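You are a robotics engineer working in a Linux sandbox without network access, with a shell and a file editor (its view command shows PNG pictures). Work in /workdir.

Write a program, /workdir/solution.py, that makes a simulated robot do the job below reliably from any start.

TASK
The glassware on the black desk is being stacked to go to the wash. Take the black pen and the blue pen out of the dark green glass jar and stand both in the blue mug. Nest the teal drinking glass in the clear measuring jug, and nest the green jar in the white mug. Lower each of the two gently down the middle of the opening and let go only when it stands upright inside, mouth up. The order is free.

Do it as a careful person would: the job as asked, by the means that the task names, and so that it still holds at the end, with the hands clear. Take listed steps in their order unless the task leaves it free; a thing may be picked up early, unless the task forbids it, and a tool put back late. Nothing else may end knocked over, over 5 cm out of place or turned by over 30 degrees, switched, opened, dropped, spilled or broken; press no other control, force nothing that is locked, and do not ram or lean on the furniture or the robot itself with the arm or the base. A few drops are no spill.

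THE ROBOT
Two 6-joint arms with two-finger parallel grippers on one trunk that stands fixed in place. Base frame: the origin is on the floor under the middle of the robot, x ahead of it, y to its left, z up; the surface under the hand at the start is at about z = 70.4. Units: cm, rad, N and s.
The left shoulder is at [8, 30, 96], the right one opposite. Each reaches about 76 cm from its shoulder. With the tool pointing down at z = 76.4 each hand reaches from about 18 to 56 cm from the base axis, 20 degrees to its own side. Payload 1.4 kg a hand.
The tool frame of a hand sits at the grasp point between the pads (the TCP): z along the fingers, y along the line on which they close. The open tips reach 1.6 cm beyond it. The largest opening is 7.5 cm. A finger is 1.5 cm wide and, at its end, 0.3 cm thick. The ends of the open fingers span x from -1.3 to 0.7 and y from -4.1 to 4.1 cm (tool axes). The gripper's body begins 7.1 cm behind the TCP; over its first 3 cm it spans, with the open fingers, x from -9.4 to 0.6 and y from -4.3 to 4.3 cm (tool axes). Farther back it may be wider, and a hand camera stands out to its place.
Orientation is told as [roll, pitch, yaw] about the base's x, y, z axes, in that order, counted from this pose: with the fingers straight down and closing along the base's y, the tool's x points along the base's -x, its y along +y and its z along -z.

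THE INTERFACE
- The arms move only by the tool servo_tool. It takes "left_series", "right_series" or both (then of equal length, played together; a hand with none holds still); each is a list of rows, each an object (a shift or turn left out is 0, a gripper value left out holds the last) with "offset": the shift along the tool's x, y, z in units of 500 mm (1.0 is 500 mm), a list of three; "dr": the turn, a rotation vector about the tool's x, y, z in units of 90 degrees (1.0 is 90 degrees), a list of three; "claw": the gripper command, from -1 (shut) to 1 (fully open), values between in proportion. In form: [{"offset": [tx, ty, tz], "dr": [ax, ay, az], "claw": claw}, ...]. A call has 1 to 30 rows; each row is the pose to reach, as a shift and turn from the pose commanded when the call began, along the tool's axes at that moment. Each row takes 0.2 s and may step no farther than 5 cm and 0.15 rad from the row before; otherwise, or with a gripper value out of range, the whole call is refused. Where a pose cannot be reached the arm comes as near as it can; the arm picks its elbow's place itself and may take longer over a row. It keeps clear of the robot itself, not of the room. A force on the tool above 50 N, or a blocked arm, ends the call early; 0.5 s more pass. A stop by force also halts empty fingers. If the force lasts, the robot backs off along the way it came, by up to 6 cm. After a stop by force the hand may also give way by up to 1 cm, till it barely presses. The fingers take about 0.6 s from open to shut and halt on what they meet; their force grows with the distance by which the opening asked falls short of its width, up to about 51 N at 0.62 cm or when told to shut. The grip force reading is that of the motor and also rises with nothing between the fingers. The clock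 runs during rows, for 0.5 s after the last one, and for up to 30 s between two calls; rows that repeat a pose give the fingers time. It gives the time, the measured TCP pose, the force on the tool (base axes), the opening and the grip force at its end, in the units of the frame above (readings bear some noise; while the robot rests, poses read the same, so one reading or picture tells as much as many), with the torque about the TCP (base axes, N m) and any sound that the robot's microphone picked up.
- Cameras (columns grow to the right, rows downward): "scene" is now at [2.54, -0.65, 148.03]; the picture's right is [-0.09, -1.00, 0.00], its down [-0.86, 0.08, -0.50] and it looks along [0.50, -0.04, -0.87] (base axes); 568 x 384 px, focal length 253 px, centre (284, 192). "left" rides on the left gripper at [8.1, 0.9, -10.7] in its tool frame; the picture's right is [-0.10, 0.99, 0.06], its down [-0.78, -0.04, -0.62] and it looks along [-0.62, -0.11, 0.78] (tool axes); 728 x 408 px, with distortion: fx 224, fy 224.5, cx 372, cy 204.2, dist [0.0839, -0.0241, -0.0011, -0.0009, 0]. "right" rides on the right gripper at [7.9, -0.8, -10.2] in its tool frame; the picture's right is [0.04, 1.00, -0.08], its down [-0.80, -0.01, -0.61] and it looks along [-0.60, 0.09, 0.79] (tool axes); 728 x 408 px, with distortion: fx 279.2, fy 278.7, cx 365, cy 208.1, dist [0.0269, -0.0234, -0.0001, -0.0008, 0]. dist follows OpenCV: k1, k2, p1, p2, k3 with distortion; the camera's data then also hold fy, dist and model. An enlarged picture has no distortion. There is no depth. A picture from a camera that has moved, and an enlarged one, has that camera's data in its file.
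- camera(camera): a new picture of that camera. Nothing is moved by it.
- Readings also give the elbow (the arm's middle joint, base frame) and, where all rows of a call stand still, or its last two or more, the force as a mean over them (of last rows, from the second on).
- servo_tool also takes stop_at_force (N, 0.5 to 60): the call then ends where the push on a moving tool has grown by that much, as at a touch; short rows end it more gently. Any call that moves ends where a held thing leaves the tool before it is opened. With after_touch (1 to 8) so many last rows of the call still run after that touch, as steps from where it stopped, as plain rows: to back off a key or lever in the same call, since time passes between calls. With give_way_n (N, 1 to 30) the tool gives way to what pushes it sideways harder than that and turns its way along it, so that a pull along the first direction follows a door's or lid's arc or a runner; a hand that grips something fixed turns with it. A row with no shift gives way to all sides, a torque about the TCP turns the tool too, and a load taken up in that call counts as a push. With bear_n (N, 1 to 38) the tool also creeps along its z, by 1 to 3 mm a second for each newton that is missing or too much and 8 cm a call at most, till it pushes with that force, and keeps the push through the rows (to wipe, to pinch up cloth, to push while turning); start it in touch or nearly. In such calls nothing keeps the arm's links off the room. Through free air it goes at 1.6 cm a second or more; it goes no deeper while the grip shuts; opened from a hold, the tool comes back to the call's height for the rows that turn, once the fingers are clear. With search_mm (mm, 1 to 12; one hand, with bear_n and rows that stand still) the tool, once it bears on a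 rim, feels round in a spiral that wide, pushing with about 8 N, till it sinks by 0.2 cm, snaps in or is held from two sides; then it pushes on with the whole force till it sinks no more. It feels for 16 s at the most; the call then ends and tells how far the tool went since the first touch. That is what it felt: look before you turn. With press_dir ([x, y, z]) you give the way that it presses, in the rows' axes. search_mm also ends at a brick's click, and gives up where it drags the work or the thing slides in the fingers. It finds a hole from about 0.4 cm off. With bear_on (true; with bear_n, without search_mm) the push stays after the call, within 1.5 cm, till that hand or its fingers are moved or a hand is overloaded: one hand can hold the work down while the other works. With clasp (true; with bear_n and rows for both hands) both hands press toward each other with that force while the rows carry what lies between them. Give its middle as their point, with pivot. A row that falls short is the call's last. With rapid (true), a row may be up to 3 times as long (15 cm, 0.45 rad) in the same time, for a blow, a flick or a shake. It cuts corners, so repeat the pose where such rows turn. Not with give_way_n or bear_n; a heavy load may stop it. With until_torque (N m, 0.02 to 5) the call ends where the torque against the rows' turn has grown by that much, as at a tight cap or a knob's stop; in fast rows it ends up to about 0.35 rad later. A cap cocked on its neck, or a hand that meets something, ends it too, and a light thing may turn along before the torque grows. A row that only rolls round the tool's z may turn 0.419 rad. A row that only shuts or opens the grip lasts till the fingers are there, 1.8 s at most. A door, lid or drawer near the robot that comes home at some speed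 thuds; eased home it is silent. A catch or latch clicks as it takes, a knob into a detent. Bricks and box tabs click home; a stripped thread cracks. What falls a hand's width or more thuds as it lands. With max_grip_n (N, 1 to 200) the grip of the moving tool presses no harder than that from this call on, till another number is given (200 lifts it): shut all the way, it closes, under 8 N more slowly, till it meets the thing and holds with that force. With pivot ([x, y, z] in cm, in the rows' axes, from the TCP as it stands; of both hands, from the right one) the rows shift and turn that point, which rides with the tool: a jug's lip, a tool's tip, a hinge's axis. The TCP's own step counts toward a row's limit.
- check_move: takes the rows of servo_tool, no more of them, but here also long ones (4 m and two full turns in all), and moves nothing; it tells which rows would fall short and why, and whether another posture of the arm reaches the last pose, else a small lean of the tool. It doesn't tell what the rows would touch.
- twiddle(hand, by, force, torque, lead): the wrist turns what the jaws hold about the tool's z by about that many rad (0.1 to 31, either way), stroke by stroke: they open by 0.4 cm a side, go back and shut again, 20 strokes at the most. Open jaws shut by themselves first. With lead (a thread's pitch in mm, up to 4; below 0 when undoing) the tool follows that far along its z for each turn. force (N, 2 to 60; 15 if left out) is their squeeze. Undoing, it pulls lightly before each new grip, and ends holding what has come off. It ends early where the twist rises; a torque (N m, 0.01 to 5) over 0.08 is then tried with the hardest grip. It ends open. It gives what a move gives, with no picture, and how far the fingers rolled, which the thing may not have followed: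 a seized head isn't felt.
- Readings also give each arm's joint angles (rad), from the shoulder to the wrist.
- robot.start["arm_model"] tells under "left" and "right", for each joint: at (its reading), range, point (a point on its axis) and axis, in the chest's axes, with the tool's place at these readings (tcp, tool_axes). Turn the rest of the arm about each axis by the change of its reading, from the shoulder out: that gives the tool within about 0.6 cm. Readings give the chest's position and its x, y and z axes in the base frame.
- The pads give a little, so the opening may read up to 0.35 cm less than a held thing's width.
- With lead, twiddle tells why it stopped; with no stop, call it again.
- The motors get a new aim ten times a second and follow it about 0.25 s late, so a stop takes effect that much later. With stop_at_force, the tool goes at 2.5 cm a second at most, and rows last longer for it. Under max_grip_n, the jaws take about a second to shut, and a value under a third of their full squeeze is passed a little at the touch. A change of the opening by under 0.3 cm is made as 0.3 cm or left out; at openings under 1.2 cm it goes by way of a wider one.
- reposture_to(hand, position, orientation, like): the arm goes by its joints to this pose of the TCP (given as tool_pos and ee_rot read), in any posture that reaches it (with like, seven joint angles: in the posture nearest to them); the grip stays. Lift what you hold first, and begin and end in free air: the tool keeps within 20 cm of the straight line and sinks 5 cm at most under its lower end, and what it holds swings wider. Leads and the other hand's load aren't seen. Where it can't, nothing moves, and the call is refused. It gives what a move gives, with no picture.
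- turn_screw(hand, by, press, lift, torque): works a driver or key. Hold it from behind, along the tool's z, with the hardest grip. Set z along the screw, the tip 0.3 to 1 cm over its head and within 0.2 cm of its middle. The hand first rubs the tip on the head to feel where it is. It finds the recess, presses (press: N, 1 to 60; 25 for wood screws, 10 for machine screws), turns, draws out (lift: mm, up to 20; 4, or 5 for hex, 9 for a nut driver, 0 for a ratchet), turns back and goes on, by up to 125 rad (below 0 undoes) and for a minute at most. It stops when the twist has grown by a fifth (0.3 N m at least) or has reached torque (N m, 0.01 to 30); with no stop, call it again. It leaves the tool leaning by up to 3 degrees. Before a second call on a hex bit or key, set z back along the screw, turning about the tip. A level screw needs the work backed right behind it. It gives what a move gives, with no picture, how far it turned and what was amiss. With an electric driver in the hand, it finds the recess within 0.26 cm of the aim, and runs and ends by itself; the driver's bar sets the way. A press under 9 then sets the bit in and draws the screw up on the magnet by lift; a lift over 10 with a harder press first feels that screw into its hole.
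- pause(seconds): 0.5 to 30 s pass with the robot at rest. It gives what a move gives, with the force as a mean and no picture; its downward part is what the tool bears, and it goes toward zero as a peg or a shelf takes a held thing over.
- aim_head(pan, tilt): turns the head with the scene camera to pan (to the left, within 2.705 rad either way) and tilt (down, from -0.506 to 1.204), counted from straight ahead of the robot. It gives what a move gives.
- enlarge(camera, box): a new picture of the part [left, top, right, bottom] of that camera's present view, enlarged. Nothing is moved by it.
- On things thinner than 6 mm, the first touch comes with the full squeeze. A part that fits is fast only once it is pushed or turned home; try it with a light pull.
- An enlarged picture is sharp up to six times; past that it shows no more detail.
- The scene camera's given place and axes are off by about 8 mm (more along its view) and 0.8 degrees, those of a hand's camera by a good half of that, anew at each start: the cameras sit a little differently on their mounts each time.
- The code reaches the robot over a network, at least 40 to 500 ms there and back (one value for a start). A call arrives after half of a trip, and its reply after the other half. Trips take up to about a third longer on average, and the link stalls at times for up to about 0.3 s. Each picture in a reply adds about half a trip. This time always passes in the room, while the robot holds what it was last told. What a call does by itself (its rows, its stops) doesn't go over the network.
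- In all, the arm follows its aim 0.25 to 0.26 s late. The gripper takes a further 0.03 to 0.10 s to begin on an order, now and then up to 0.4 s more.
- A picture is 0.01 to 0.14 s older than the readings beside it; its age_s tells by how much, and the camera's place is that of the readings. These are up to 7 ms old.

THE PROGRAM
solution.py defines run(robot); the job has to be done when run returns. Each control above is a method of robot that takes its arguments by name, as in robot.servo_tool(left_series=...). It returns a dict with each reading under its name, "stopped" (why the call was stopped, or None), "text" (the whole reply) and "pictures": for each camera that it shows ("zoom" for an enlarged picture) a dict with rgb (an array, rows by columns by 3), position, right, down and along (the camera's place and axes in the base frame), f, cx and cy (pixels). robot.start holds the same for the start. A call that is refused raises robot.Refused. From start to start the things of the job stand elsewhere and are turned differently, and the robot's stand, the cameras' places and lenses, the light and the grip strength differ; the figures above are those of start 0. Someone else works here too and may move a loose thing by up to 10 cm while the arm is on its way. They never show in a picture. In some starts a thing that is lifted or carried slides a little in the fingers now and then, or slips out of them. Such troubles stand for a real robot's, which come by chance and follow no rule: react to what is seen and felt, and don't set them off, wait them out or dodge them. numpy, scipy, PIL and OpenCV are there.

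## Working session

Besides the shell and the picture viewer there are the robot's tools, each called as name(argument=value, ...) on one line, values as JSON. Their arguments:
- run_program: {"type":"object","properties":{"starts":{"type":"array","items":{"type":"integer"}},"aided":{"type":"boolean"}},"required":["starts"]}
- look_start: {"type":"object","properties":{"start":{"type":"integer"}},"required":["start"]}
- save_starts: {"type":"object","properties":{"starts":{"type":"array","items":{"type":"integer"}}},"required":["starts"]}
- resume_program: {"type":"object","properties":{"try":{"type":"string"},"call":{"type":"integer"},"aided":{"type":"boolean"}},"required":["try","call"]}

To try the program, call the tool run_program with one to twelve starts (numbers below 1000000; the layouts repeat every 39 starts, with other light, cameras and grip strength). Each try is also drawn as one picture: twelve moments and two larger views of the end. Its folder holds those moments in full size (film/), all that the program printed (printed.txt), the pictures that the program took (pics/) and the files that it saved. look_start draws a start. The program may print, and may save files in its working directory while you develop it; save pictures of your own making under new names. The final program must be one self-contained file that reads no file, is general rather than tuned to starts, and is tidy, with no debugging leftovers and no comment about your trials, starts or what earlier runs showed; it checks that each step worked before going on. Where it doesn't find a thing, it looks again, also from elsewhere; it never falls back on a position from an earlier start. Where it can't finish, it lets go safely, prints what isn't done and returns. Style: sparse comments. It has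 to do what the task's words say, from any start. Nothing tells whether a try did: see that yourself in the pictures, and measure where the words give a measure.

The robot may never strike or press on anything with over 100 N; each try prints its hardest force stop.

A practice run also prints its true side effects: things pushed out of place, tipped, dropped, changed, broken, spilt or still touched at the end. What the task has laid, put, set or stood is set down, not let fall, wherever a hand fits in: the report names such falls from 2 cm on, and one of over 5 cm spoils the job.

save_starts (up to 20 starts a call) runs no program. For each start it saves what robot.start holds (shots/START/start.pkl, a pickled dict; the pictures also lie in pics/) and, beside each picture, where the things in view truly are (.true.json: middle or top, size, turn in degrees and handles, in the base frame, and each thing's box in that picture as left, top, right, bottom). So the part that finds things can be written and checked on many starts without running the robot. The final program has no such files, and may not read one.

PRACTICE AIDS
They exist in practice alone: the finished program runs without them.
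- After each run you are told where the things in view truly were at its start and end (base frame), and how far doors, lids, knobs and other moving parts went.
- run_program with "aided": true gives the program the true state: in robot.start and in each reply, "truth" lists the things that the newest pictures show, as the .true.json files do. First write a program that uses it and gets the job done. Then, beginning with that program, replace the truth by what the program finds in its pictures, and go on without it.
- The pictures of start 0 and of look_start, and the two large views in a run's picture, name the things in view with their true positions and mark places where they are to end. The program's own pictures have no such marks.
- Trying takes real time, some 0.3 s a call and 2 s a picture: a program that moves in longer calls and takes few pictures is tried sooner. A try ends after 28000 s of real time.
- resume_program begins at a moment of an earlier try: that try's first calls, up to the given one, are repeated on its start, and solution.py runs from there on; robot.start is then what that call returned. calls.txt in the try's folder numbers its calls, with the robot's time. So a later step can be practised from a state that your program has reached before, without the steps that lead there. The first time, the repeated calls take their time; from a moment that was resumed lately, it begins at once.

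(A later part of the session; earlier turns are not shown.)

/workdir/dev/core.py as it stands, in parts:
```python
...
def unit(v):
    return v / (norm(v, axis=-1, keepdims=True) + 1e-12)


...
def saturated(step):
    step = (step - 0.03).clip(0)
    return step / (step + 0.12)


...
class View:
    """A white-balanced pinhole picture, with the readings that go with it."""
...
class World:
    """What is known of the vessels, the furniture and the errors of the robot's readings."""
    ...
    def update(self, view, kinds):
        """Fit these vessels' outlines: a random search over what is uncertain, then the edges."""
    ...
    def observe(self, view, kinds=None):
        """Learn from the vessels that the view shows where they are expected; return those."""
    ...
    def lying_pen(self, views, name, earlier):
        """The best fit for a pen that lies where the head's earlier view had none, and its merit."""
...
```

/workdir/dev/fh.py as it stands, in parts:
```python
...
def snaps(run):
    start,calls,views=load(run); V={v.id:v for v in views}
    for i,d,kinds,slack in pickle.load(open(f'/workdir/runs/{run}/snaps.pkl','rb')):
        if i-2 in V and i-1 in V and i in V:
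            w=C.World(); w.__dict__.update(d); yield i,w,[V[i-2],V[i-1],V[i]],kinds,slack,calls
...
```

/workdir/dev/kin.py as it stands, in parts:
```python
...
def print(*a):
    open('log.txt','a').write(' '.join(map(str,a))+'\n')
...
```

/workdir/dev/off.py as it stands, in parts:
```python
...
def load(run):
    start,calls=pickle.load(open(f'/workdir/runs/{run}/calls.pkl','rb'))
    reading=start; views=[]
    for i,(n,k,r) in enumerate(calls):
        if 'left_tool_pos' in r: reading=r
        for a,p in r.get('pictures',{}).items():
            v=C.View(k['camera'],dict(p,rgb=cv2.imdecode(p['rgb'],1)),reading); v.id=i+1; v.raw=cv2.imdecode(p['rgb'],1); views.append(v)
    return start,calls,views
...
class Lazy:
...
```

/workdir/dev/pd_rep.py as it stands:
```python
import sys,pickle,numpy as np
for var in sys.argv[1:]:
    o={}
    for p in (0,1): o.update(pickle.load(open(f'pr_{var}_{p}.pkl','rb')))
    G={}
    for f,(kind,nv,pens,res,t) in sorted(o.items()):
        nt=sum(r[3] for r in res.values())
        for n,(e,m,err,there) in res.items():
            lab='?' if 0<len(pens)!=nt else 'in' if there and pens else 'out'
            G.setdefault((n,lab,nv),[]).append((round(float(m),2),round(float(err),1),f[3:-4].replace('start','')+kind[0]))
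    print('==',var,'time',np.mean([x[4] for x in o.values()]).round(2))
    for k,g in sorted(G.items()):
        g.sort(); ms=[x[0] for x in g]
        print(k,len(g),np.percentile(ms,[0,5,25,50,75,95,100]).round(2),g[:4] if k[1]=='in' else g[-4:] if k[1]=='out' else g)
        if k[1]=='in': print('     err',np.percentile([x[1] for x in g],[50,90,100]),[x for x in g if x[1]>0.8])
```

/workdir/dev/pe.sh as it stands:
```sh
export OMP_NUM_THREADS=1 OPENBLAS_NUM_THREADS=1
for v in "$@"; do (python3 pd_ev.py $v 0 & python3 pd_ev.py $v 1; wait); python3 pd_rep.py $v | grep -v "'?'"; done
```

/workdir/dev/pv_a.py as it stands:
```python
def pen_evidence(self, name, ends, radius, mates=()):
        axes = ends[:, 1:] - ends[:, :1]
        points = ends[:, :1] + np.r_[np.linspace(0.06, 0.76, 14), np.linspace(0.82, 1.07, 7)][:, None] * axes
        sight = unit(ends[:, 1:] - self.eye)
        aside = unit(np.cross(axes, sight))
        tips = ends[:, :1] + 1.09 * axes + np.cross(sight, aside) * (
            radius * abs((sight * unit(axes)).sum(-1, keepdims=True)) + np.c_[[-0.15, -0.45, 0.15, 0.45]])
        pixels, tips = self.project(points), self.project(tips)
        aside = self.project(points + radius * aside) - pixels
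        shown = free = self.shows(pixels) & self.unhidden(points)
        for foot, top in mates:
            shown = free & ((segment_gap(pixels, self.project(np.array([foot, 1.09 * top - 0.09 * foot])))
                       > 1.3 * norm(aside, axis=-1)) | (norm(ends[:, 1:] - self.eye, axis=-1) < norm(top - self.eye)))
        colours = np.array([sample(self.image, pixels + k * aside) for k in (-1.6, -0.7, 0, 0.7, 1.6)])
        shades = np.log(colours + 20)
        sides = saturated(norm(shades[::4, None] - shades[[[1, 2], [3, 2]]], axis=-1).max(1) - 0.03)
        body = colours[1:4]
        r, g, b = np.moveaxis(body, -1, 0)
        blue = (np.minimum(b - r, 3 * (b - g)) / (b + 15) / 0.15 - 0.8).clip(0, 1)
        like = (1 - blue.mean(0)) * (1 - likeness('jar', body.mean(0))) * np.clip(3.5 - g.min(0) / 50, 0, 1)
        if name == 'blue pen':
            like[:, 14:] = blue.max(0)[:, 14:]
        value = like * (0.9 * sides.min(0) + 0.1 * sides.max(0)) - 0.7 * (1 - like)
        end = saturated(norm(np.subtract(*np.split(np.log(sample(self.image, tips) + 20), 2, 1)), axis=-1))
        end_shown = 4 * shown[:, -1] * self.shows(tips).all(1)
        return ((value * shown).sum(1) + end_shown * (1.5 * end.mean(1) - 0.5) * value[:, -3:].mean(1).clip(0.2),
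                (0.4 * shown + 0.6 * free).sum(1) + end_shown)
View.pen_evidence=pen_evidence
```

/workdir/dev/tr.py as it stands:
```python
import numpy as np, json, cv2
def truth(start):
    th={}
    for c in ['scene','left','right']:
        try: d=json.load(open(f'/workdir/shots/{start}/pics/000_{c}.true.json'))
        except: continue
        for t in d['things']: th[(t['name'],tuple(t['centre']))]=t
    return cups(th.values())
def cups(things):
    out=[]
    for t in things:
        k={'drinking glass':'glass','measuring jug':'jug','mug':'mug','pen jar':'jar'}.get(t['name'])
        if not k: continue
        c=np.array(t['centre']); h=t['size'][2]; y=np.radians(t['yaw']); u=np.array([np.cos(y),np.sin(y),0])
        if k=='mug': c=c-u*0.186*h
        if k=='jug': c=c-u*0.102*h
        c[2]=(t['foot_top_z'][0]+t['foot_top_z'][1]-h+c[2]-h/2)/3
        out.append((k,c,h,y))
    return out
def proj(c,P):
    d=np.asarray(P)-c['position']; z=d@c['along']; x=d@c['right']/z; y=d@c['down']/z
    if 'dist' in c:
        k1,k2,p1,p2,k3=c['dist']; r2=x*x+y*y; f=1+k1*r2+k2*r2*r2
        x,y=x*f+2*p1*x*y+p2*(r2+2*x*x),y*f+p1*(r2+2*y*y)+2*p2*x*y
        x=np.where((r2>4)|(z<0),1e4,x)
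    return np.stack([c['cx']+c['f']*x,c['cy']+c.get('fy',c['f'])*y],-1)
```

View /workdir/v/m.png

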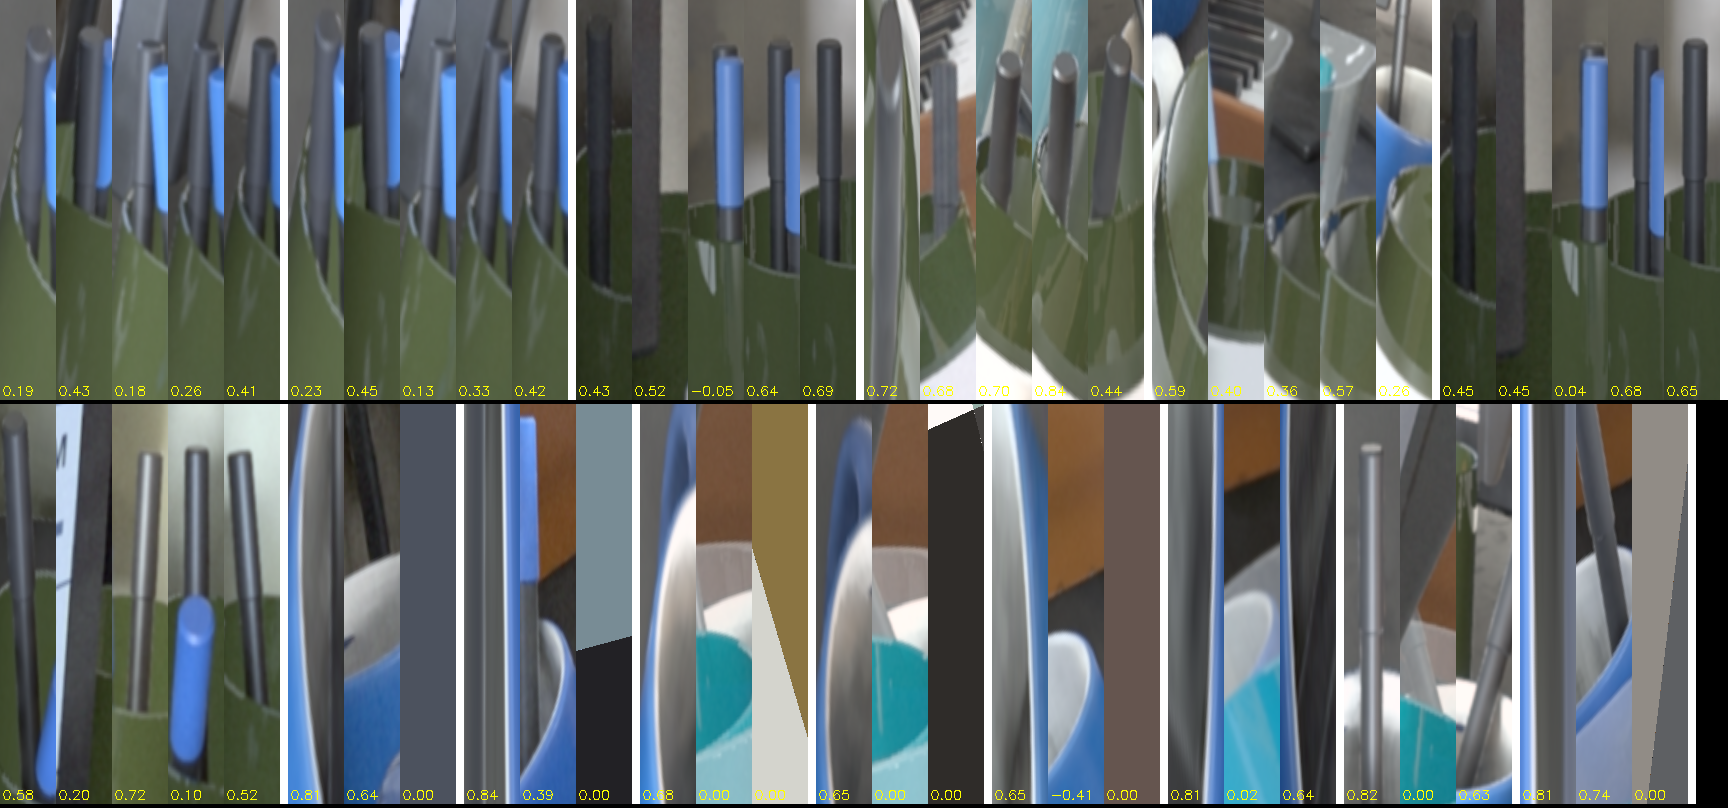

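```bash
cd /workdir/dev; python3 - <<'E'
s=open('pv_a.py').read()
s=s.replace("""        blue = (np.minimum(b - r, 3 * (b - g)) / (b + 15) / 0.15 - 0.8).clip(0, 1)
        like = (1 - blue.mean(0)) *""","""        blue = np.minimum(b - r, 3 * (b - g)) / (b + 15) / 0.15
        like = (2.3 - blue.mean(0)).clip(0, 1) *""").replace("blue.max(0)[:, 14:]","(blue.max(0)[:, 14:] - 0.9).clip(0, 1)")
s=s.replace("""        return ((value * shown).sum(1) + end_shown * (1.5 * end.mean(1) - 0.5) * value[:, -3:].mean(1).clip(0.2),
                (0.4 * shown + 0.6 * free).sum(1) + end_shown)""","""        across = (norm(np.cross(unit(axes), sight), axis=-1)[:, 0] / 0.5).clip(0, 1)
        return (across * ((value * shown).sum(1) + end_shown * (1.5 * end.mean(1) - 0.5) * value[:, -3:].mean(1).clip(0.2)),
                (0.5 + 0.5 * across) * ((0.4 * shown + 0.6 * free).sum(1) + end_shown))""")
open('pv_b.py','w').write(s)
old="sides = saturated(norm(shades[::4, None] - shades[[[1, 2], [3, 2]]], axis=-1).max(1) - 0.03)"
open('pv_c.py','w').write(s.replace(old,"sides = saturated(norm(shades[::4, None] - shades[[[1, 2], [3, 2]]], axis=-1).mean(1) - 0.4 * norm(shades[1] - shades[3], axis=-1))").replace("(-1.6, -0.7, 0, 0.7, 1.6)","(-1.5, -0.6, 0, 0.6, 1.5)"))
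open('pv_d.py','w').write(s.replace(old,"sides = saturated(norm(shades[::4, None] - shades[[[1, 2], [3, 2]]], axis=-1).max(1) - 0.2 * norm(shades[1] - shades[3], axis=-1) - 0.7*rough(shades))").replace("(-1.6, -0.7, 0, 0.7, 1.6)","(-1.5, -0.6, 0, 0.6, 1.5)")+'''
def rough(sh):
    d=norm(np.diff(sh[1:4].mean(0),axis=1),axis=-1); d=np.pad(d,((0,0),(1,1)),mode='edge'); return np.minimum(d[:,1:],d[:,:-1])
''')
E
sh pe.sh b c d | cut -c1-330
```

```text
== b time 0.87
('black pen', 'in', 3) 88 [0.41 0.57 0.65 0.7  0.74 0.77 0.79] [(0.41, 0.4, '024_22_463b'), (0.48, 0.2, '015_2_188j'), (0.51, 0.7, '018_1_173b'), (0.55, 1.7, '028_74_392b')]
     err [0.4  1.06 3.3 ] [(0.55, 1.7, '028_74_392b'), (0.57, 2.4, '024_24_613b'), (0.57, 3.3, '024_24_667b'), (0.58, 0.9, '018_36_348b'), (0.59, 0.9, '018_1_192b'), (0.59, 2.7, '018_8_201b'), (0.64, 1.8, '017_11_193b'), (0.67, 1.2, '016_21_223b'), (0.67, 1.4, '020_13_201b'), (0.69, 1.0, '027_26_221b'), (0.69, 2.1, '018_8_148b')
('black pen', 'in', 5) 64 [0.52 0.57 0.65 0.71 0.75 0.79 0.79] [(0.52, 0.5, '016_36_135j'), (0.52, 1.0, '018_36_106j'), (0.56, 0.3, '016_36_180j'), (0.57, 0.2, '018_36_155j')]
     err [0.3 0.5 1.1] [(0.52, 1.0, '018_36_106j'), (0.65, 1.1, '027_22_121j')]
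('black pen', 'out', 3) 40 [0.28 0.36 0.41 0.44 0.5  0.56 0.64] [(0.55, 2.0, '018_17_176b'), (0.56, 2.0, '028_27_193b'), (0.63, 4.0, '020_13_182b'), (0.64, 2.3, '027_22_202b')]
('black pen', 'out', 5) 33 [0.09 0.18 0.24 0.28 0.32 0.41 0.43] [(0.41, 0.6, '016_21_177j'), (0.41, 0.9, '016_19_164j'), (0.41, 3.7, '029_32_326w'), (0.43, 2.3, '029_32_295j')]
('blue pen', 'in', 3) 76 [0.58 0.64 0.73 0.78 0.79 0.8  0.81] [(0.58, 0.2, '015_16_115j'), (0.59, 0.4, '016_21_223b'), (0.63, 0.7, '016_16_218b'), (0.63, 1.1, '016_19_211b')]
     err [0.4  0.85 1.5 ] [(0.63, 1.1, '016_19_211b'), (0.65, 1.5, '016_8_236b'), (0.7, 1.2, '029_70_267b'), (0.73, 0.9, '027_26_167b'), (0.73, 1.5, '029_70_317b'), (0.74, 1.2, '017_11_193b'), (0.77, 1.3, '017_30_187b'), (0.79, 1.0, '017_30_205b')]
('blue pen', 'in', 5) 68 [0.55 0.61 0.76 0.77 0.79 0.81 0.84] [(0.55, 0.4, '029_37_117j'), (0.57, 0.2, '029_37_196j'), (0.59, 0.0, '028_29_116j'), (0.59, 0.1, '029_29_114j')]
     err [0.2 0.5 1.6] [(0.67, 0.9, '028_70_288j'), (0.69, 1.6, '028_70_341j'), (0.76, 1.5, '029_32_326w')]
('blue pen', 'out', 3) 52 [0.05 0.08 0.13 0.2  0.26 0.44 0.53] [(0.43, 2.0, '024_24_667b'), (0.45, 1.4, '024_24_613b'), (0.52, 3.5, '018_8_176b'), (0.53, 4.4, '016_8_218b')]
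('blue pen', 'out', 5) 29 [-0.34 -0.2  -0.05 -0.01  0.01  0.07  0.11] [(0.04, 1.2, '020_7_166j'), (0.06, 9.0, '024_22_213b'), (0.07, 0.5, '029_70_272j'), (0.11, 0.8, '029_37_169b')]
== c time 0.92
('black pen', 'in', 3) 88 [0.3  0.38 0.55 0.6  0.66 0.72 0.74] [(0.3, 0.3, '024_22_463b'), (0.35, 0.2, '015_2_188j'), (0.36, 3.0, '024_24_613b'), (0.38, 0.8, '018_1_173b')]
     err [0.3 0.8 3. ] [(0.36, 3.0, '024_24_613b'), (0.38, 1.8, '028_74_392b'), (0.38, 2.8, '024_24_667b'), (0.48, 2.2, '018_8_201b'), (0.49, 0.9, '016_8_218b'), (0.54, 0.9, '018_1_192b'), (0.59, 2.0, '018_8_148b'), (0.64, 1.7, '018_8_176b')]
('black pen', 'in', 5) 64 [0.44 0.45 0.54 0.59 0.67 0.72 0.74] [(0.44, 0.1, '016_36_135j'), (0.44, 0.8, '028_70_115j'), (0.45, 0.1, '018_36_106j'), (0.45, 0.6, '027_22_121j')]
     err [0.3 0.5 0.8] []
('black pen', 'out', 3) 40 [0.18 0.23 0.25 0.3  0.34 0.4  0.52] [(0.4, 1.9, '028_27_193b'), (0.4, 2.0, '027_22_202b'), (0.45, 3.6, '020_13_155b'), (0.52, 3.6, '020_13_182b')]
('black pen', 'out', 5) 33 [-0.01  0.06  0.11  0.15  0.19  0.3   0.33] [(0.25, 0.8, '028_29_167j'), (0.29, 1.4, '029_32_326w'), (0.32, 1.1, '016_21_177j'), (0.33, 1.5, '018_21_151j')]
('blue pen', 'in', 3) 76 [0.54 0.59 0.67 0.7  0.73 0.75 0.76] [(0.54, 0.6, '015_16_115j'), (0.56, 0.4, '018_9_197b'), (0.57, 0.3, '016_21_223b'), (0.59, 0.3, '016_16_218b')]
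     err [0.3 0.5 1.2] [(0.59, 1.2, '016_8_236b'), (0.6, 1.1, '016_19_211b'), (0.69, 1.1, '017_11_193b')]
('blue pen', 'in', 5) 68 [0.37 0.54 0.71 0.72 0.74 0.77 0.79] [(0.37, 0.3, '029_37_117j'), (0.54, 0.2, '029_70_223j'), (0.54, 0.3, '028_29_116j'), (0.54, 0.4, '029_29_114j')]
     err [0.3 0.4 1.3] [(0.67, 1.3, '029_32_326w')]
('blue pen', 'out', 3) 52 [-0.03  0.01  0.05  0.11  0.14  0.33  0.39] [(0.32, 3.9, '016_8_218b'), (0.35, 1.9, '024_24_667b'), (0.35, 3.4, '018_8_176b'), (0.39, 2.1, '024_24_613b')]
('blue pen', 'out', 5) 29 [-0.34 -0.25 -0.14 -0.05 -0.01  0.01  0.04] [(-0.0, 0.9, '025_26_227j'), (0.0, 1.1, '028_27_166j'), (0.01, 0.5, '020_13_159j'), (0.04, 0.9, '020_7_166j')]
== d time 0.94
('black pen', 'in', 3) 88 [0.33 0.42 0.61 0.66 0.71 0.76 0.77] [(0.33, 0.4, '024_22_463b'), (0.38, 0.2, '015_2_188j'), (0.4, 2.4, '024_24_613b'), (0.4, 3.4, '024_24_667b')]
     err [0.3 0.9 3.4] [(0.4, 2.4, '024_24_613b'), (0.4, 3.4, '024_24_667b'), (0.41, 2.0, '028_74_392b'), (0.45, 1.4, '018_1_173b'), (0.49, 0.9, '018_36_348b'), (0.55, 2.5, '018_8_201b'), (0.64, 1.0, '015_2_278b'), (0.64, 2.1, '018_8_148b'), (0.65, 0.9, '016_21_223b'), (0.68, 1.9, '018_8_176b')]
('black pen', 'in', 5) 64 [0.49 0.54 0.61 0.67 0.72 0.77 0.78] [(0.49, 0.2, '018_36_106j'), (0.51, 0.8, '016_36_135j'), (0.53, 0.3, '016_36_180j'), (0.54, 0.1, '018_36_155j')]
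     err [0.3 0.5 0.8] []
('black pen', 'out', 3) 40 [0.21 0.24 0.31 0.34 0.4  0.46 0.59] [(0.46, 1.9, '028_27_193b'), (0.46, 3.7, '020_13_155b'), (0.49, 1.7, '027_22_202b'), (0.59, 3.8, '020_13_182b')]
('black pen', 'out', 5) 33 [0.03 0.08 0.14 0.2  0.27 0.33 0.35] [(0.31, 3.9, '029_32_326w'), (0.32, 0.8, '028_29_167j'), (0.34, 1.5, '018_21_151j'), (0.35, 1.3, '016_21_177j')]
('blue pen', 'in', 3) 76 [0.54 0.6  0.7  0.74 0.76 0.78 0.79] [(0.54, 0.2, '015_16_115j'), (0.57, 0.3, '016_21_223b'), (0.59, 0.3, '016_16_218b'), (0.59, 0.4, '018_9_197b')]
     err [0.3 0.6 1.4] [(0.61, 1.0, '016_19_211b'), (0.62, 1.3, '016_8_236b'), (0.67, 1.4, '029_70_317b'), (0.72, 1.1, '017_11_193b')]
('blue pen', 'in', 5) 68 [0.44 0.58 0.73 0.75 0.77 0.79 0.83] [(0.44, 0.4, '029_37_117j'), (0.56, 0.1, '029_37_196j'), (0.56, 0.2, '029_29_114j'), (0.57, 0.1, '028_29_116j')]
     err [0.2 0.4 1.5] [(0.73, 1.5, '029_32_326w')]
('blue pen', 'out', 3) 52 [-0.01  0.02  0.09  0.15  0.18  0.35  0.41] [(0.35, 4.2, '016_8_218b'), (0.36, 3.5, '018_8_176b'), (0.39, 2.9, '024_24_667b'), (0.41, 1.5, '024_24_613b')]
('blue pen', 'out', 5) 29 [-0.34 -0.22 -0.12 -0.02 -0.01  0.02  0.04] [(-0.0, 1.3, '017_30_167j'), (0.01, 0.7, '024_22_226j'), (0.02, 1.4, '028_27_166j'), (0.04, 0.7, '020_7_166j')]
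```

```bash
cd /workdir/dev; python3 - <<'E'
s=open('pv_c.py').read()
open('pv_e.py','w').write(s.replace("axis=-1).mean(1) - 0.4 *","axis=-1).max(1) - 0.4 *"))
E
sh pe.sh e | cut -c1-260; grep -n "PEN_SEEN\|PEN_CERTAIN" ../src/*.py; grep -h "held pen" ../runs/02[5-9]*/log.txt | awk '{print $5}' | cut -c1-4 | sort -n | tr '\n' ' '; grep -l " seek " ../runs/*/log.txt
```

```text
== e time 0.91
('black pen', 'in', 3) 88 [0.36 0.47 0.61 0.66 0.71 0.76 0.78] [(0.36, 0.3, '024_22_463b'), (0.43, 0.2, '015_2_188j'), (0.44, 0.4, '018_1_173b'), (0.46, 3.5, '024_24_613b')]
     err [0.3  0.76 3.5 ] [(0.46, 3.5, '024_24_613b'), (0.47, 1.6, '028_74_392b'), (0.47, 3.4, '024_24_667b'), (0.54, 2.6, '018_8_201b'), (0.57, 0.9, '018_1_192b'), (0.64, 0.9, '016_21_223b'), (0.65, 0.9, '015_2_278b'), (0.67, 2.1, '018_8_148b'), (0.71, 2.1, '
('black pen', 'in', 5) 64 [0.48 0.52 0.6  0.66 0.7  0.76 0.78] [(0.48, 0.2, '016_36_135j'), (0.49, 0.2, '018_36_106j'), (0.51, 0.8, '028_70_115j'), (0.52, 0.2, '016_36_180j')]
     err [0.3 0.5 0.8] []
('black pen', 'out', 3) 40 [0.21 0.28 0.31 0.35 0.4  0.46 0.59] [(0.45, 2.0, '027_22_202b'), (0.46, 2.1, '028_27_193b'), (0.49, 3.6, '020_13_155b'), (0.59, 3.8, '020_13_182b')]
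('black pen', 'out', 5) 33 [0.04 0.1  0.15 0.2  0.25 0.33 0.34] [(0.33, 0.8, '028_29_167j'), (0.33, 3.9, '029_32_326w'), (0.34, 1.0, '016_21_177j'), (0.34, 1.5, '018_21_151j')]
('blue pen', 'in', 3) 76 [0.55 0.6  0.7  0.74 0.76 0.78 0.79] [(0.55, 0.7, '015_16_115j'), (0.58, 0.3, '016_21_223b'), (0.59, 0.4, '016_16_218b'), (0.6, 0.4, '018_9_197b')]
     err [0.3  0.65 1.5 ] [(0.6, 1.0, '016_19_211b'), (0.61, 1.3, '016_8_236b'), (0.66, 1.5, '029_70_317b'), (0.72, 1.1, '017_11_193b')]
('blue pen', 'in', 5) 68 [0.43 0.57 0.73 0.75 0.76 0.79 0.82] [(0.43, 0.5, '029_37_117j'), (0.56, 0.1, '029_37_196j'), (0.56, 0.2, '029_29_114j'), (0.56, 0.3, '028_29_116j')]
     err [0.2 0.4 1.5] [(0.72, 1.5, '029_32_326w')]
('blue pen', 'out', 3) 52 [0.01 0.05 0.09 0.16 0.18 0.35 0.44] [(0.33, 3.3, '016_8_218b'), (0.38, 1.9, '024_24_667b'), (0.38, 3.4, '018_8_176b'), (0.44, 1.8, '024_24_613b')]
('blue pen', 'out', 5) 29 [-0.34 -0.22 -0.11 -0.01 -0.01  0.01  0.05] [(-0.0, 1.3, '017_30_167j'), (0.01, 0.5, '020_13_159j'), (0.01, 1.2, '028_27_166j'), (0.05, 0.8, '020_7_166j')]
../src/g_job.py:4:PEN_SEEN, PEN_CERTAIN, PEN_LEANS = 0.25, 0.38, (0.17, 0.33, 0.48)
../src/g_job.py:300:        shift = (ends[1] - planned[1]) * (merit > PEN_SEEN) * (1, 1, not lying)
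../src/g_job.py:355:        slips = (slips - slips @ axis.T * axis) * (merit > PEN_SEEN)
../src/g_job.py:375:        if min(merits.values(), default=1) < PEN_CERTAIN:
../src/g_job.py:378:            if merit < PEN_CERTAIN:
../src/g_job.py:399:                if min(merits.values()) < PEN_SEEN:
../src/g_job.py:428:        options = [(PEN_CERTAIN - 0.03, None, last), (merit - 0.2, 'desk', ends)]
-0.1 -0.1 0.35 0.36 0.41 0.42 0.43 0.43 0.46 0.47 0.48 0.48 0.48 0.49 0.50 0.52 0.52 0.56 0.56 0.57 0.57 0.58 0.59 0.60 0.61 0.62 0.63 0.64 0.68 0.68 0.68 0.69 ../runs/024_start22/log.txt
../runs/024_start24/log.txt
../runs/025_start26/log.txt
../runs/025_start28/log.txt
../runs/026_start34/log.txt
../runs/029_start32/log.txt
../runs/029_start37/log.txt
```

```bash
cd /workdir/dev; cat ed.py; for r in 024_start22 024_start24 025_start26 025_start28 026_start34; do echo $r; grep -e "lean 90" -e " seek " ../runs/$r/log.txt | sed 's/  */ /g' | cut -c1-200 | head -8; done; ls *.py | tr '\n' ' '
```

```text
def sub(path,old,new,count=1):
    p='/workdir/src/'+path if '/' not in path else path
    s=open(p).read()
    assert s.count(old)>=1, ('missing',old[:60])
    assert count!=1 or s.count(old)==1, ('many',old[:60])
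    open(p,'w').write(s.replace(old,new))
def cut(path,start,end,new):
    p='/workdir/src/'+path if '/' not in path else path
    s=open(p).read(); assert s.count(start)==1,('start',start,s.count(start))
    i=s.index(start); j=len(s) if end is None else s.index(end,i+1)
    open(p,'w').write(s[:i]+new+s[j:])
024_start22
 pen #208 blue pen 1.62 [49. 6.15 69.13 56.68 -6.89 69.13] lean 90 [(14.4, 25), (9.7, 14), (17.4, 25)] 0.8s
 . #219 seek blue pen [(0.25, None), (1.22, 'desk'), (-0.15, 'blue')] [49. 6.15 69.13 56.68 -6.89 69.13]
 pen #278 blue pen 1.40 [48.82 6.27 69.26 56.45 -6.78 69.26] lean 90 [(11.8, 25), (-2.4, 14), (17.6, 25)] 0.8s
 . #289 seek blue pen [(0.25, None), (1.0, 'desk'), (0.06, 'blue')] [48.82 6.27 69.26 56.45 -6.78 69.26]
 pen #300 blue pen 1.41 [48.64 6.2 69.3 56.48 -6.71 69.3 ] lean 90 [(12.0, 25), (-3.1, 13), (18.4, 25)] 0.8s
 . #311 seek blue pen [(0.25, None), (1.01, 'desk'), (0.06, 'blue')] [48.64 6.2 69.3 56.48 -6.71 69.3 ]
 pen #322 blue pen 1.39 [48.66 6.26 69.32 56.46 -6.68 69.32] lean 90 [(12.6, 25), (-2.8, 13), (16.7, 25)] 0.7s
 . #333 seek blue pen [(0.25, None), (0.99, 'desk'), (0.06, 'blue')] [48.66 6.26 69.32 56.46 -6.68 69.32]
024_start24
 pen #213 blue pen 1.01 [61.72 18.03 69.92 55.52 4.72 69.92] lean 90 [(0.7, 13), (7.7, 13), (0.0, 0)] 0.9s
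 . #231 seek blue pen [(0.25, None), (0.61, 'desk'), (-0.22, 'blue'), (-0.19, 'jar')] [61.72 18.03 69.92 55.52 4.72 69.92]
 pen #282 blue pen 1.05 [29.91 32.49 70.03 28.28 47.07 70.03] lean 90 [(5.0, 19), (0.0, 0), (-0.3, 25)] 0.8s
 . #300 seek blue pen [(0.25, None), (0.65, 'desk'), (0.04, 'blue'), (-0.36, 'jar')] [29.91 32.49 70.03 28.28 47.07 70.03]
 pen #311 blue pen -0.00 [28.32 32.46 70.11 26.68 47.04 70.11] lean 90 [(3.6, 11)] 0.0s
 pen #330 blue pen 0.97 [28.87 42.03 70.05 30.19 27.42 70.05] lean 90 [(3.3, 25), (0.0, 0), (-0.0, 25)] 0.8s
 . #332 seek blue pen [(0.25, None), (0.57, 'desk')] [28.87 42.03 70.05 30.19 27.42 70.05]
 pen #341 blue pen -0.25 [27.84 41.72 70.25 29.17 27.11 70.25] lean 90 [(-2.1, 13)] 0.0s
025_start26
 pen #259 black pen 1.01 [71.38 43.63 72.09 60.17 33.83 72.09] lean 90 [(3.6, 25), (10.9, 22), (0.2, 12)] 0.9s
 . #270 seek black pen [(0.25, None), (0.61, 'desk'), (0.04, 'jar')] [71.38 43.63 72.09 60.17 33.83 72.09]
 pen #282 black pen 0.12 [71.49 43.29 71.84 60.28 33.49 71.84] lean 90 [(4.0, 25)] 0.0s
 pen #295 black pen 1.23 [71.42 43.69 72.17 60.28 33.84 72.17] lean 90 [(3.8, 25), (15.5, 22), (2.2, 25)] 0.9s
 . #297 seek black pen [(0.25, None), (0.83, 'desk')] [71.42 43.69 72.17 60.28 33.84 72.17]
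 pen #310 black pen 0.08 [71.42 43.58 72.06 60.28 33.74 72.06] lean 90 [(2.2, 25)] 0.0s
 pen #324 black pen 1.09 [60.4 34.22 72.21 71.91 43.61 72.21] lean 90 [(1.8, 25), (15.3, 22), (-0.8, 25)] 0.9s
 . #326 seek black pen [(0.25, None), (0.69, 'desk')] [60.4 34.22 72.21 71.91 43.61 72.21]
025_start28
 pen #427 black pen 1.05 [39.12 14.8 71.27 49.47 24.96 71.27] lean 90 [(6.1, 25), (4.7, 25), (4.8, 25)] 0.9s
 . #445 seek black pen [(0.25, None), (0.65, 'desk'), (0.14, 'white'), (0.06, 'jar')] [39.12 14.8 71.27 49.47 24.96 71.27]
 pen #465 black pen 1.27 [38.39 17.03 71.27 50.16 25.48 71.27] lean 90 [(7.0, 25), (4.8, 17), (6.1, 17)] 0.9s
 . #476 seek black pen [(0.25, None), (0.87, 'desk'), (0.25, 'blue')] [38.39 17.03 71.27 50.16 25.48 71.27]
 pen #494 black pen 1.20 [49.83 25.34 71.26 38.21 16.7 71.26] lean 90 [(5.8, 17), (14.1, 25), (4.1, 25)] 1.0s
 . #496 seek black pen [(0.25, None), (0.8, 'desk')] [49.83 25.34 71.26 38.21 16.7 71.26]
026_start34
 pen #188 black pen 0.48 [50.21 8.24 76.54 63.56 -0.21 76.54] lean 90 [(5.6, 13), (0.0, 0), (0.0, 0)] 1.2s
 pen #188 black pen 0.36 [50. 8.03 76.55 63.51 -0.18 76.55] lean 90 [(5.4, 13), (0.0, 0), (0.0, 0), (0.8, 5), (0.5, 9)] 1.8s
 . #211 seek black pen [(0.25, None), (0.06, 'desk'), (0.11, 'blue'), (0.3, 'jar')] [72.5 9.04 77.01 72.35 9.04 92.83]
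ba.py cal.py cal2.py cf.py chain.py core.py crop.py cs.py d30.py drop.py ed.py em.py err.py err2.py ev.py feas.py feas2.py feas3.py ff.py fh.py fr.py fv.py gr.py gv.py hd.py hook.py hook2.py hp.py ins.py kin.py lag.py lp.py lp2.py mode_drop_old.py mont.py off.py ov.py pc.py pd_build.py pd_ev.py pd_rep.py pd_strip.py pg.py pt.py pv_a.py pv_b.py pv_c.py pv_d.py pv_e.py raw.py shp.py snap.py sv.py t1.py t2.py t3.py t4.py t5.py tc.py tl.py tr.py tt.py vis.py wt.py 
```

```bash
cd /workdir/dev; cat lp2.py
```

```text
exec(open('lp.py').read().split('ids=')[0])
w=world(118); a,b=V[83],V[123]
for v in(a,b): w.observe(v)
X,Y=np.meshgrid(np.arange(80,25,-.12),np.arange(32,-30,-.12),indexing='ij'); P=C.vec(X,Y,w.desk+.5)
A,B=[C.sample(v.image,v.project(P)) for v in(a,b)]
D=np.log(B+20)-np.log(A+20); D-=cv2.GaussianBlur(D,(0,0),12)
im=np.hstack([np.clip(B*2.5,0,255),np.clip(128+400*D,0,255)])[...,::-1].astype(np.uint8); cv2.imwrite('/workdir/v/m.png',im)
```

```bash
cd /workdir/dev; export OMP_NUM_THREADS=1 OPENBLAS_NUM_THREADS=1; cat > ly.py <<'E'
"""ly.py runs: lying pen fits, old and new evidence"""
import sys,re,pickle,copy,numpy as np,core as C
from off import Lazy
C.log=lambda *a:None
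base=C.View.pen_evidence; exec(open('pv_e.py').read(),C.__dict__); new=C.View.pen_evidence
for run in sys.argv[1:]:
    sn=pickle.load(open(f'/workdir/runs/{run}/snaps.pkl','rb')); start,calls=pickle.load(open(f'/workdir/runs/{run}/calls.pkl','rb')); L=Lazy(calls)
    lines=open(f'/workdir/runs/{run}/log.txt').read().split('\n')
    scenes=[i+1 for i,c in enumerate(calls) if c[0]=='enlarge' and c[1]['camera']=='scene']
    first=int(next(re.match(r'\s*pen #(\d+)',l)[1] for l in lines if re.match(r'\s*pen #',l)))
    bare=max(i for i in scenes if i<first and calls[i][0]!='enlarge')
    def world(i):
        w=C.World(); w.__dict__.update(copy.deepcopy(next(s for s in sn if s[0]>=i)[1])); return w
    b=L[bare]; world(bare).observe(b)
    ev={}
    for l in lines:
        m=re.match(r'\s*pen #(\d+) (\w+ pen) \S+ \[(.*?)\] lean 90 \[(.*)\]',l)
        if m and m[4].count('(')>=3: ev[int(m[1])]=(m[2],min(5,m[4].count('(')),np.array(m[3].split(),float).reshape(2,3))
    for i,(name,nv,e) in list(ev.items())[:4]:
        w=world(i); ids=[j+1 for j in range(i-1,len(calls)) if calls[j][0]=='enlarge'][:nv]; views=[L[j] for j in ids]
        for v in views: w.observe(v)
        w.pens[name]=e
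        tr={tuple(t['centre']) for j in ids for t in calls[j-1][2].get('truth',[]) if t['name']=='pen' and t['tilt']>70}
        out=[]
        for f in (base,new):
            C.View.pen_evidence=f; e2,m=w.lying_pen(views,name,b); out.append((round(float(m),2),e2.mean(0)[:2].round(1).tolist()))
        print(run,i,name,nv,out,'true',tr,flush=True)
E
(python3 ly.py 024_start22 024_start24 029_start37 > l0.txt 2>&1 & python3 ly.py 025_start26 025_start28 026_start34 029_start32 > l1.txt 2>&1; wait); cat l0.txt l1.txt
```

```text
024_start22 208 blue pen 3 [(1.22, [52.8, -0.3]), (1.28, [52.9, -0.4])] true {(52.8, -0.4, 68.6)}
024_start22 278 blue pen 3 [(1.01, [52.6, -0.2]), (1.11, [52.7, -0.3])] true {(52.8, -0.4, 68.6)}
024_start22 300 blue pen 3 [(1.01, [52.6, -0.2]), (1.13, [52.6, -0.3])] true {(52.8, -0.4, 68.6)}
024_start22 322 blue pen 3 [(0.99, [52.6, -0.2]), (1.13, [52.6, -0.3])] true {(52.8, -0.4, 68.6)}
024_start24 213 blue pen 3 [(0.78, [58.3, 11.5]), (0.87, [58.4, 11.4])] true {(58.5, 11.4, 69.8)}
024_start24 282 blue pen 3 [(0.44, [58.4, 11.6]), (0.63, [58.2, 11.6])] true {(58.5, 11.4, 69.8)}
024_start24 330 blue pen 3 [(0.47, [58.5, 11.4]), (0.62, [58.2, 11.5])] true {(58.5, 11.4, 69.8)}
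024_start24 365 blue pen 3 [(0.48, [58.3, 11.7]), (0.66, [58.2, 11.5])] true {(58.5, 11.4, 69.8)}
029_start37 178 black pen 5 [(0.44, [55.4, 12.8]), (0.69, [52.8, -10.0])] true set()
029_start37 243 black pen 5 [(0.58, [57.8, 16.0]), (0.66, [56.5, 13.6])] true set()
029_start37 276 blue pen 5 [(0.48, [59.6, 13.9]), (0.69, [57.7, 16.1])] true set()
029_start37 400 blue pen 5 [(0.4, [53.5, 12.1]), (0.63, [56.8, 16.2])] true set()
025_start26 259 black pen 3 [(0.84, [53.8, 40.6]), (0.77, [53.0, 37.9])] true {(44.4, 65.0, 71.4)}
025_start26 295 black pen 3 [(0.63, [63.0, 27.7]), (0.74, [63.6, 26.9])] true {(44.4, 65.0, 71.4)}
025_start26 324 black pen 3 [(0.66, [52.4, 30.7]), (0.88, [46.9, 31.0])] true {(44.4, 65.0, 71.4)}
025_start26 451 black pen 3 [(0.5, [53.6, 66.6]), (0.51, [53.8, 66.8])] true {(44.4, 65.0, 71.4)}
025_start28 427 black pen 3 [(0.51, [38.5, 14.7]), (0.68, [39.0, 15.3])] true {(43.0, 18.7, 71.0)}
025_start28 465 black pen 3 [(0.56, [37.9, 14.6]), (0.71, [39.0, 15.4])] true {(43.0, 18.7, 71.0)}
025_start28 494 black pen 3 [(0.6, [38.2, 14.8]), (0.69, [39.1, 15.4])] true {(43.0, 18.7, 71.0)}
026_start34 188 black pen 5 [(0.39, [57.0, 4.1]), (0.55, [52.6, -16.4])] true {(35.9, -2.6, 0.2)}
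029_start32 304 blue pen 5 [(0.48, [56.5, 15.1]), (0.55, [57.9, 14.7])] true set()
029_start32 343 blue pen 5 [(0.48, [57.4, 15.7]), (0.53, [64.5, 0.5])] true set()
029_start32 390 blue pen 5 [(0.49, [56.4, 15.2]), (0.56, [57.8, 14.9])] true set()
029_start32 438 blue pen 5 [(0.51, [57.1, 15.5]), (0.62, [62.2, 1.4])] true set()
```

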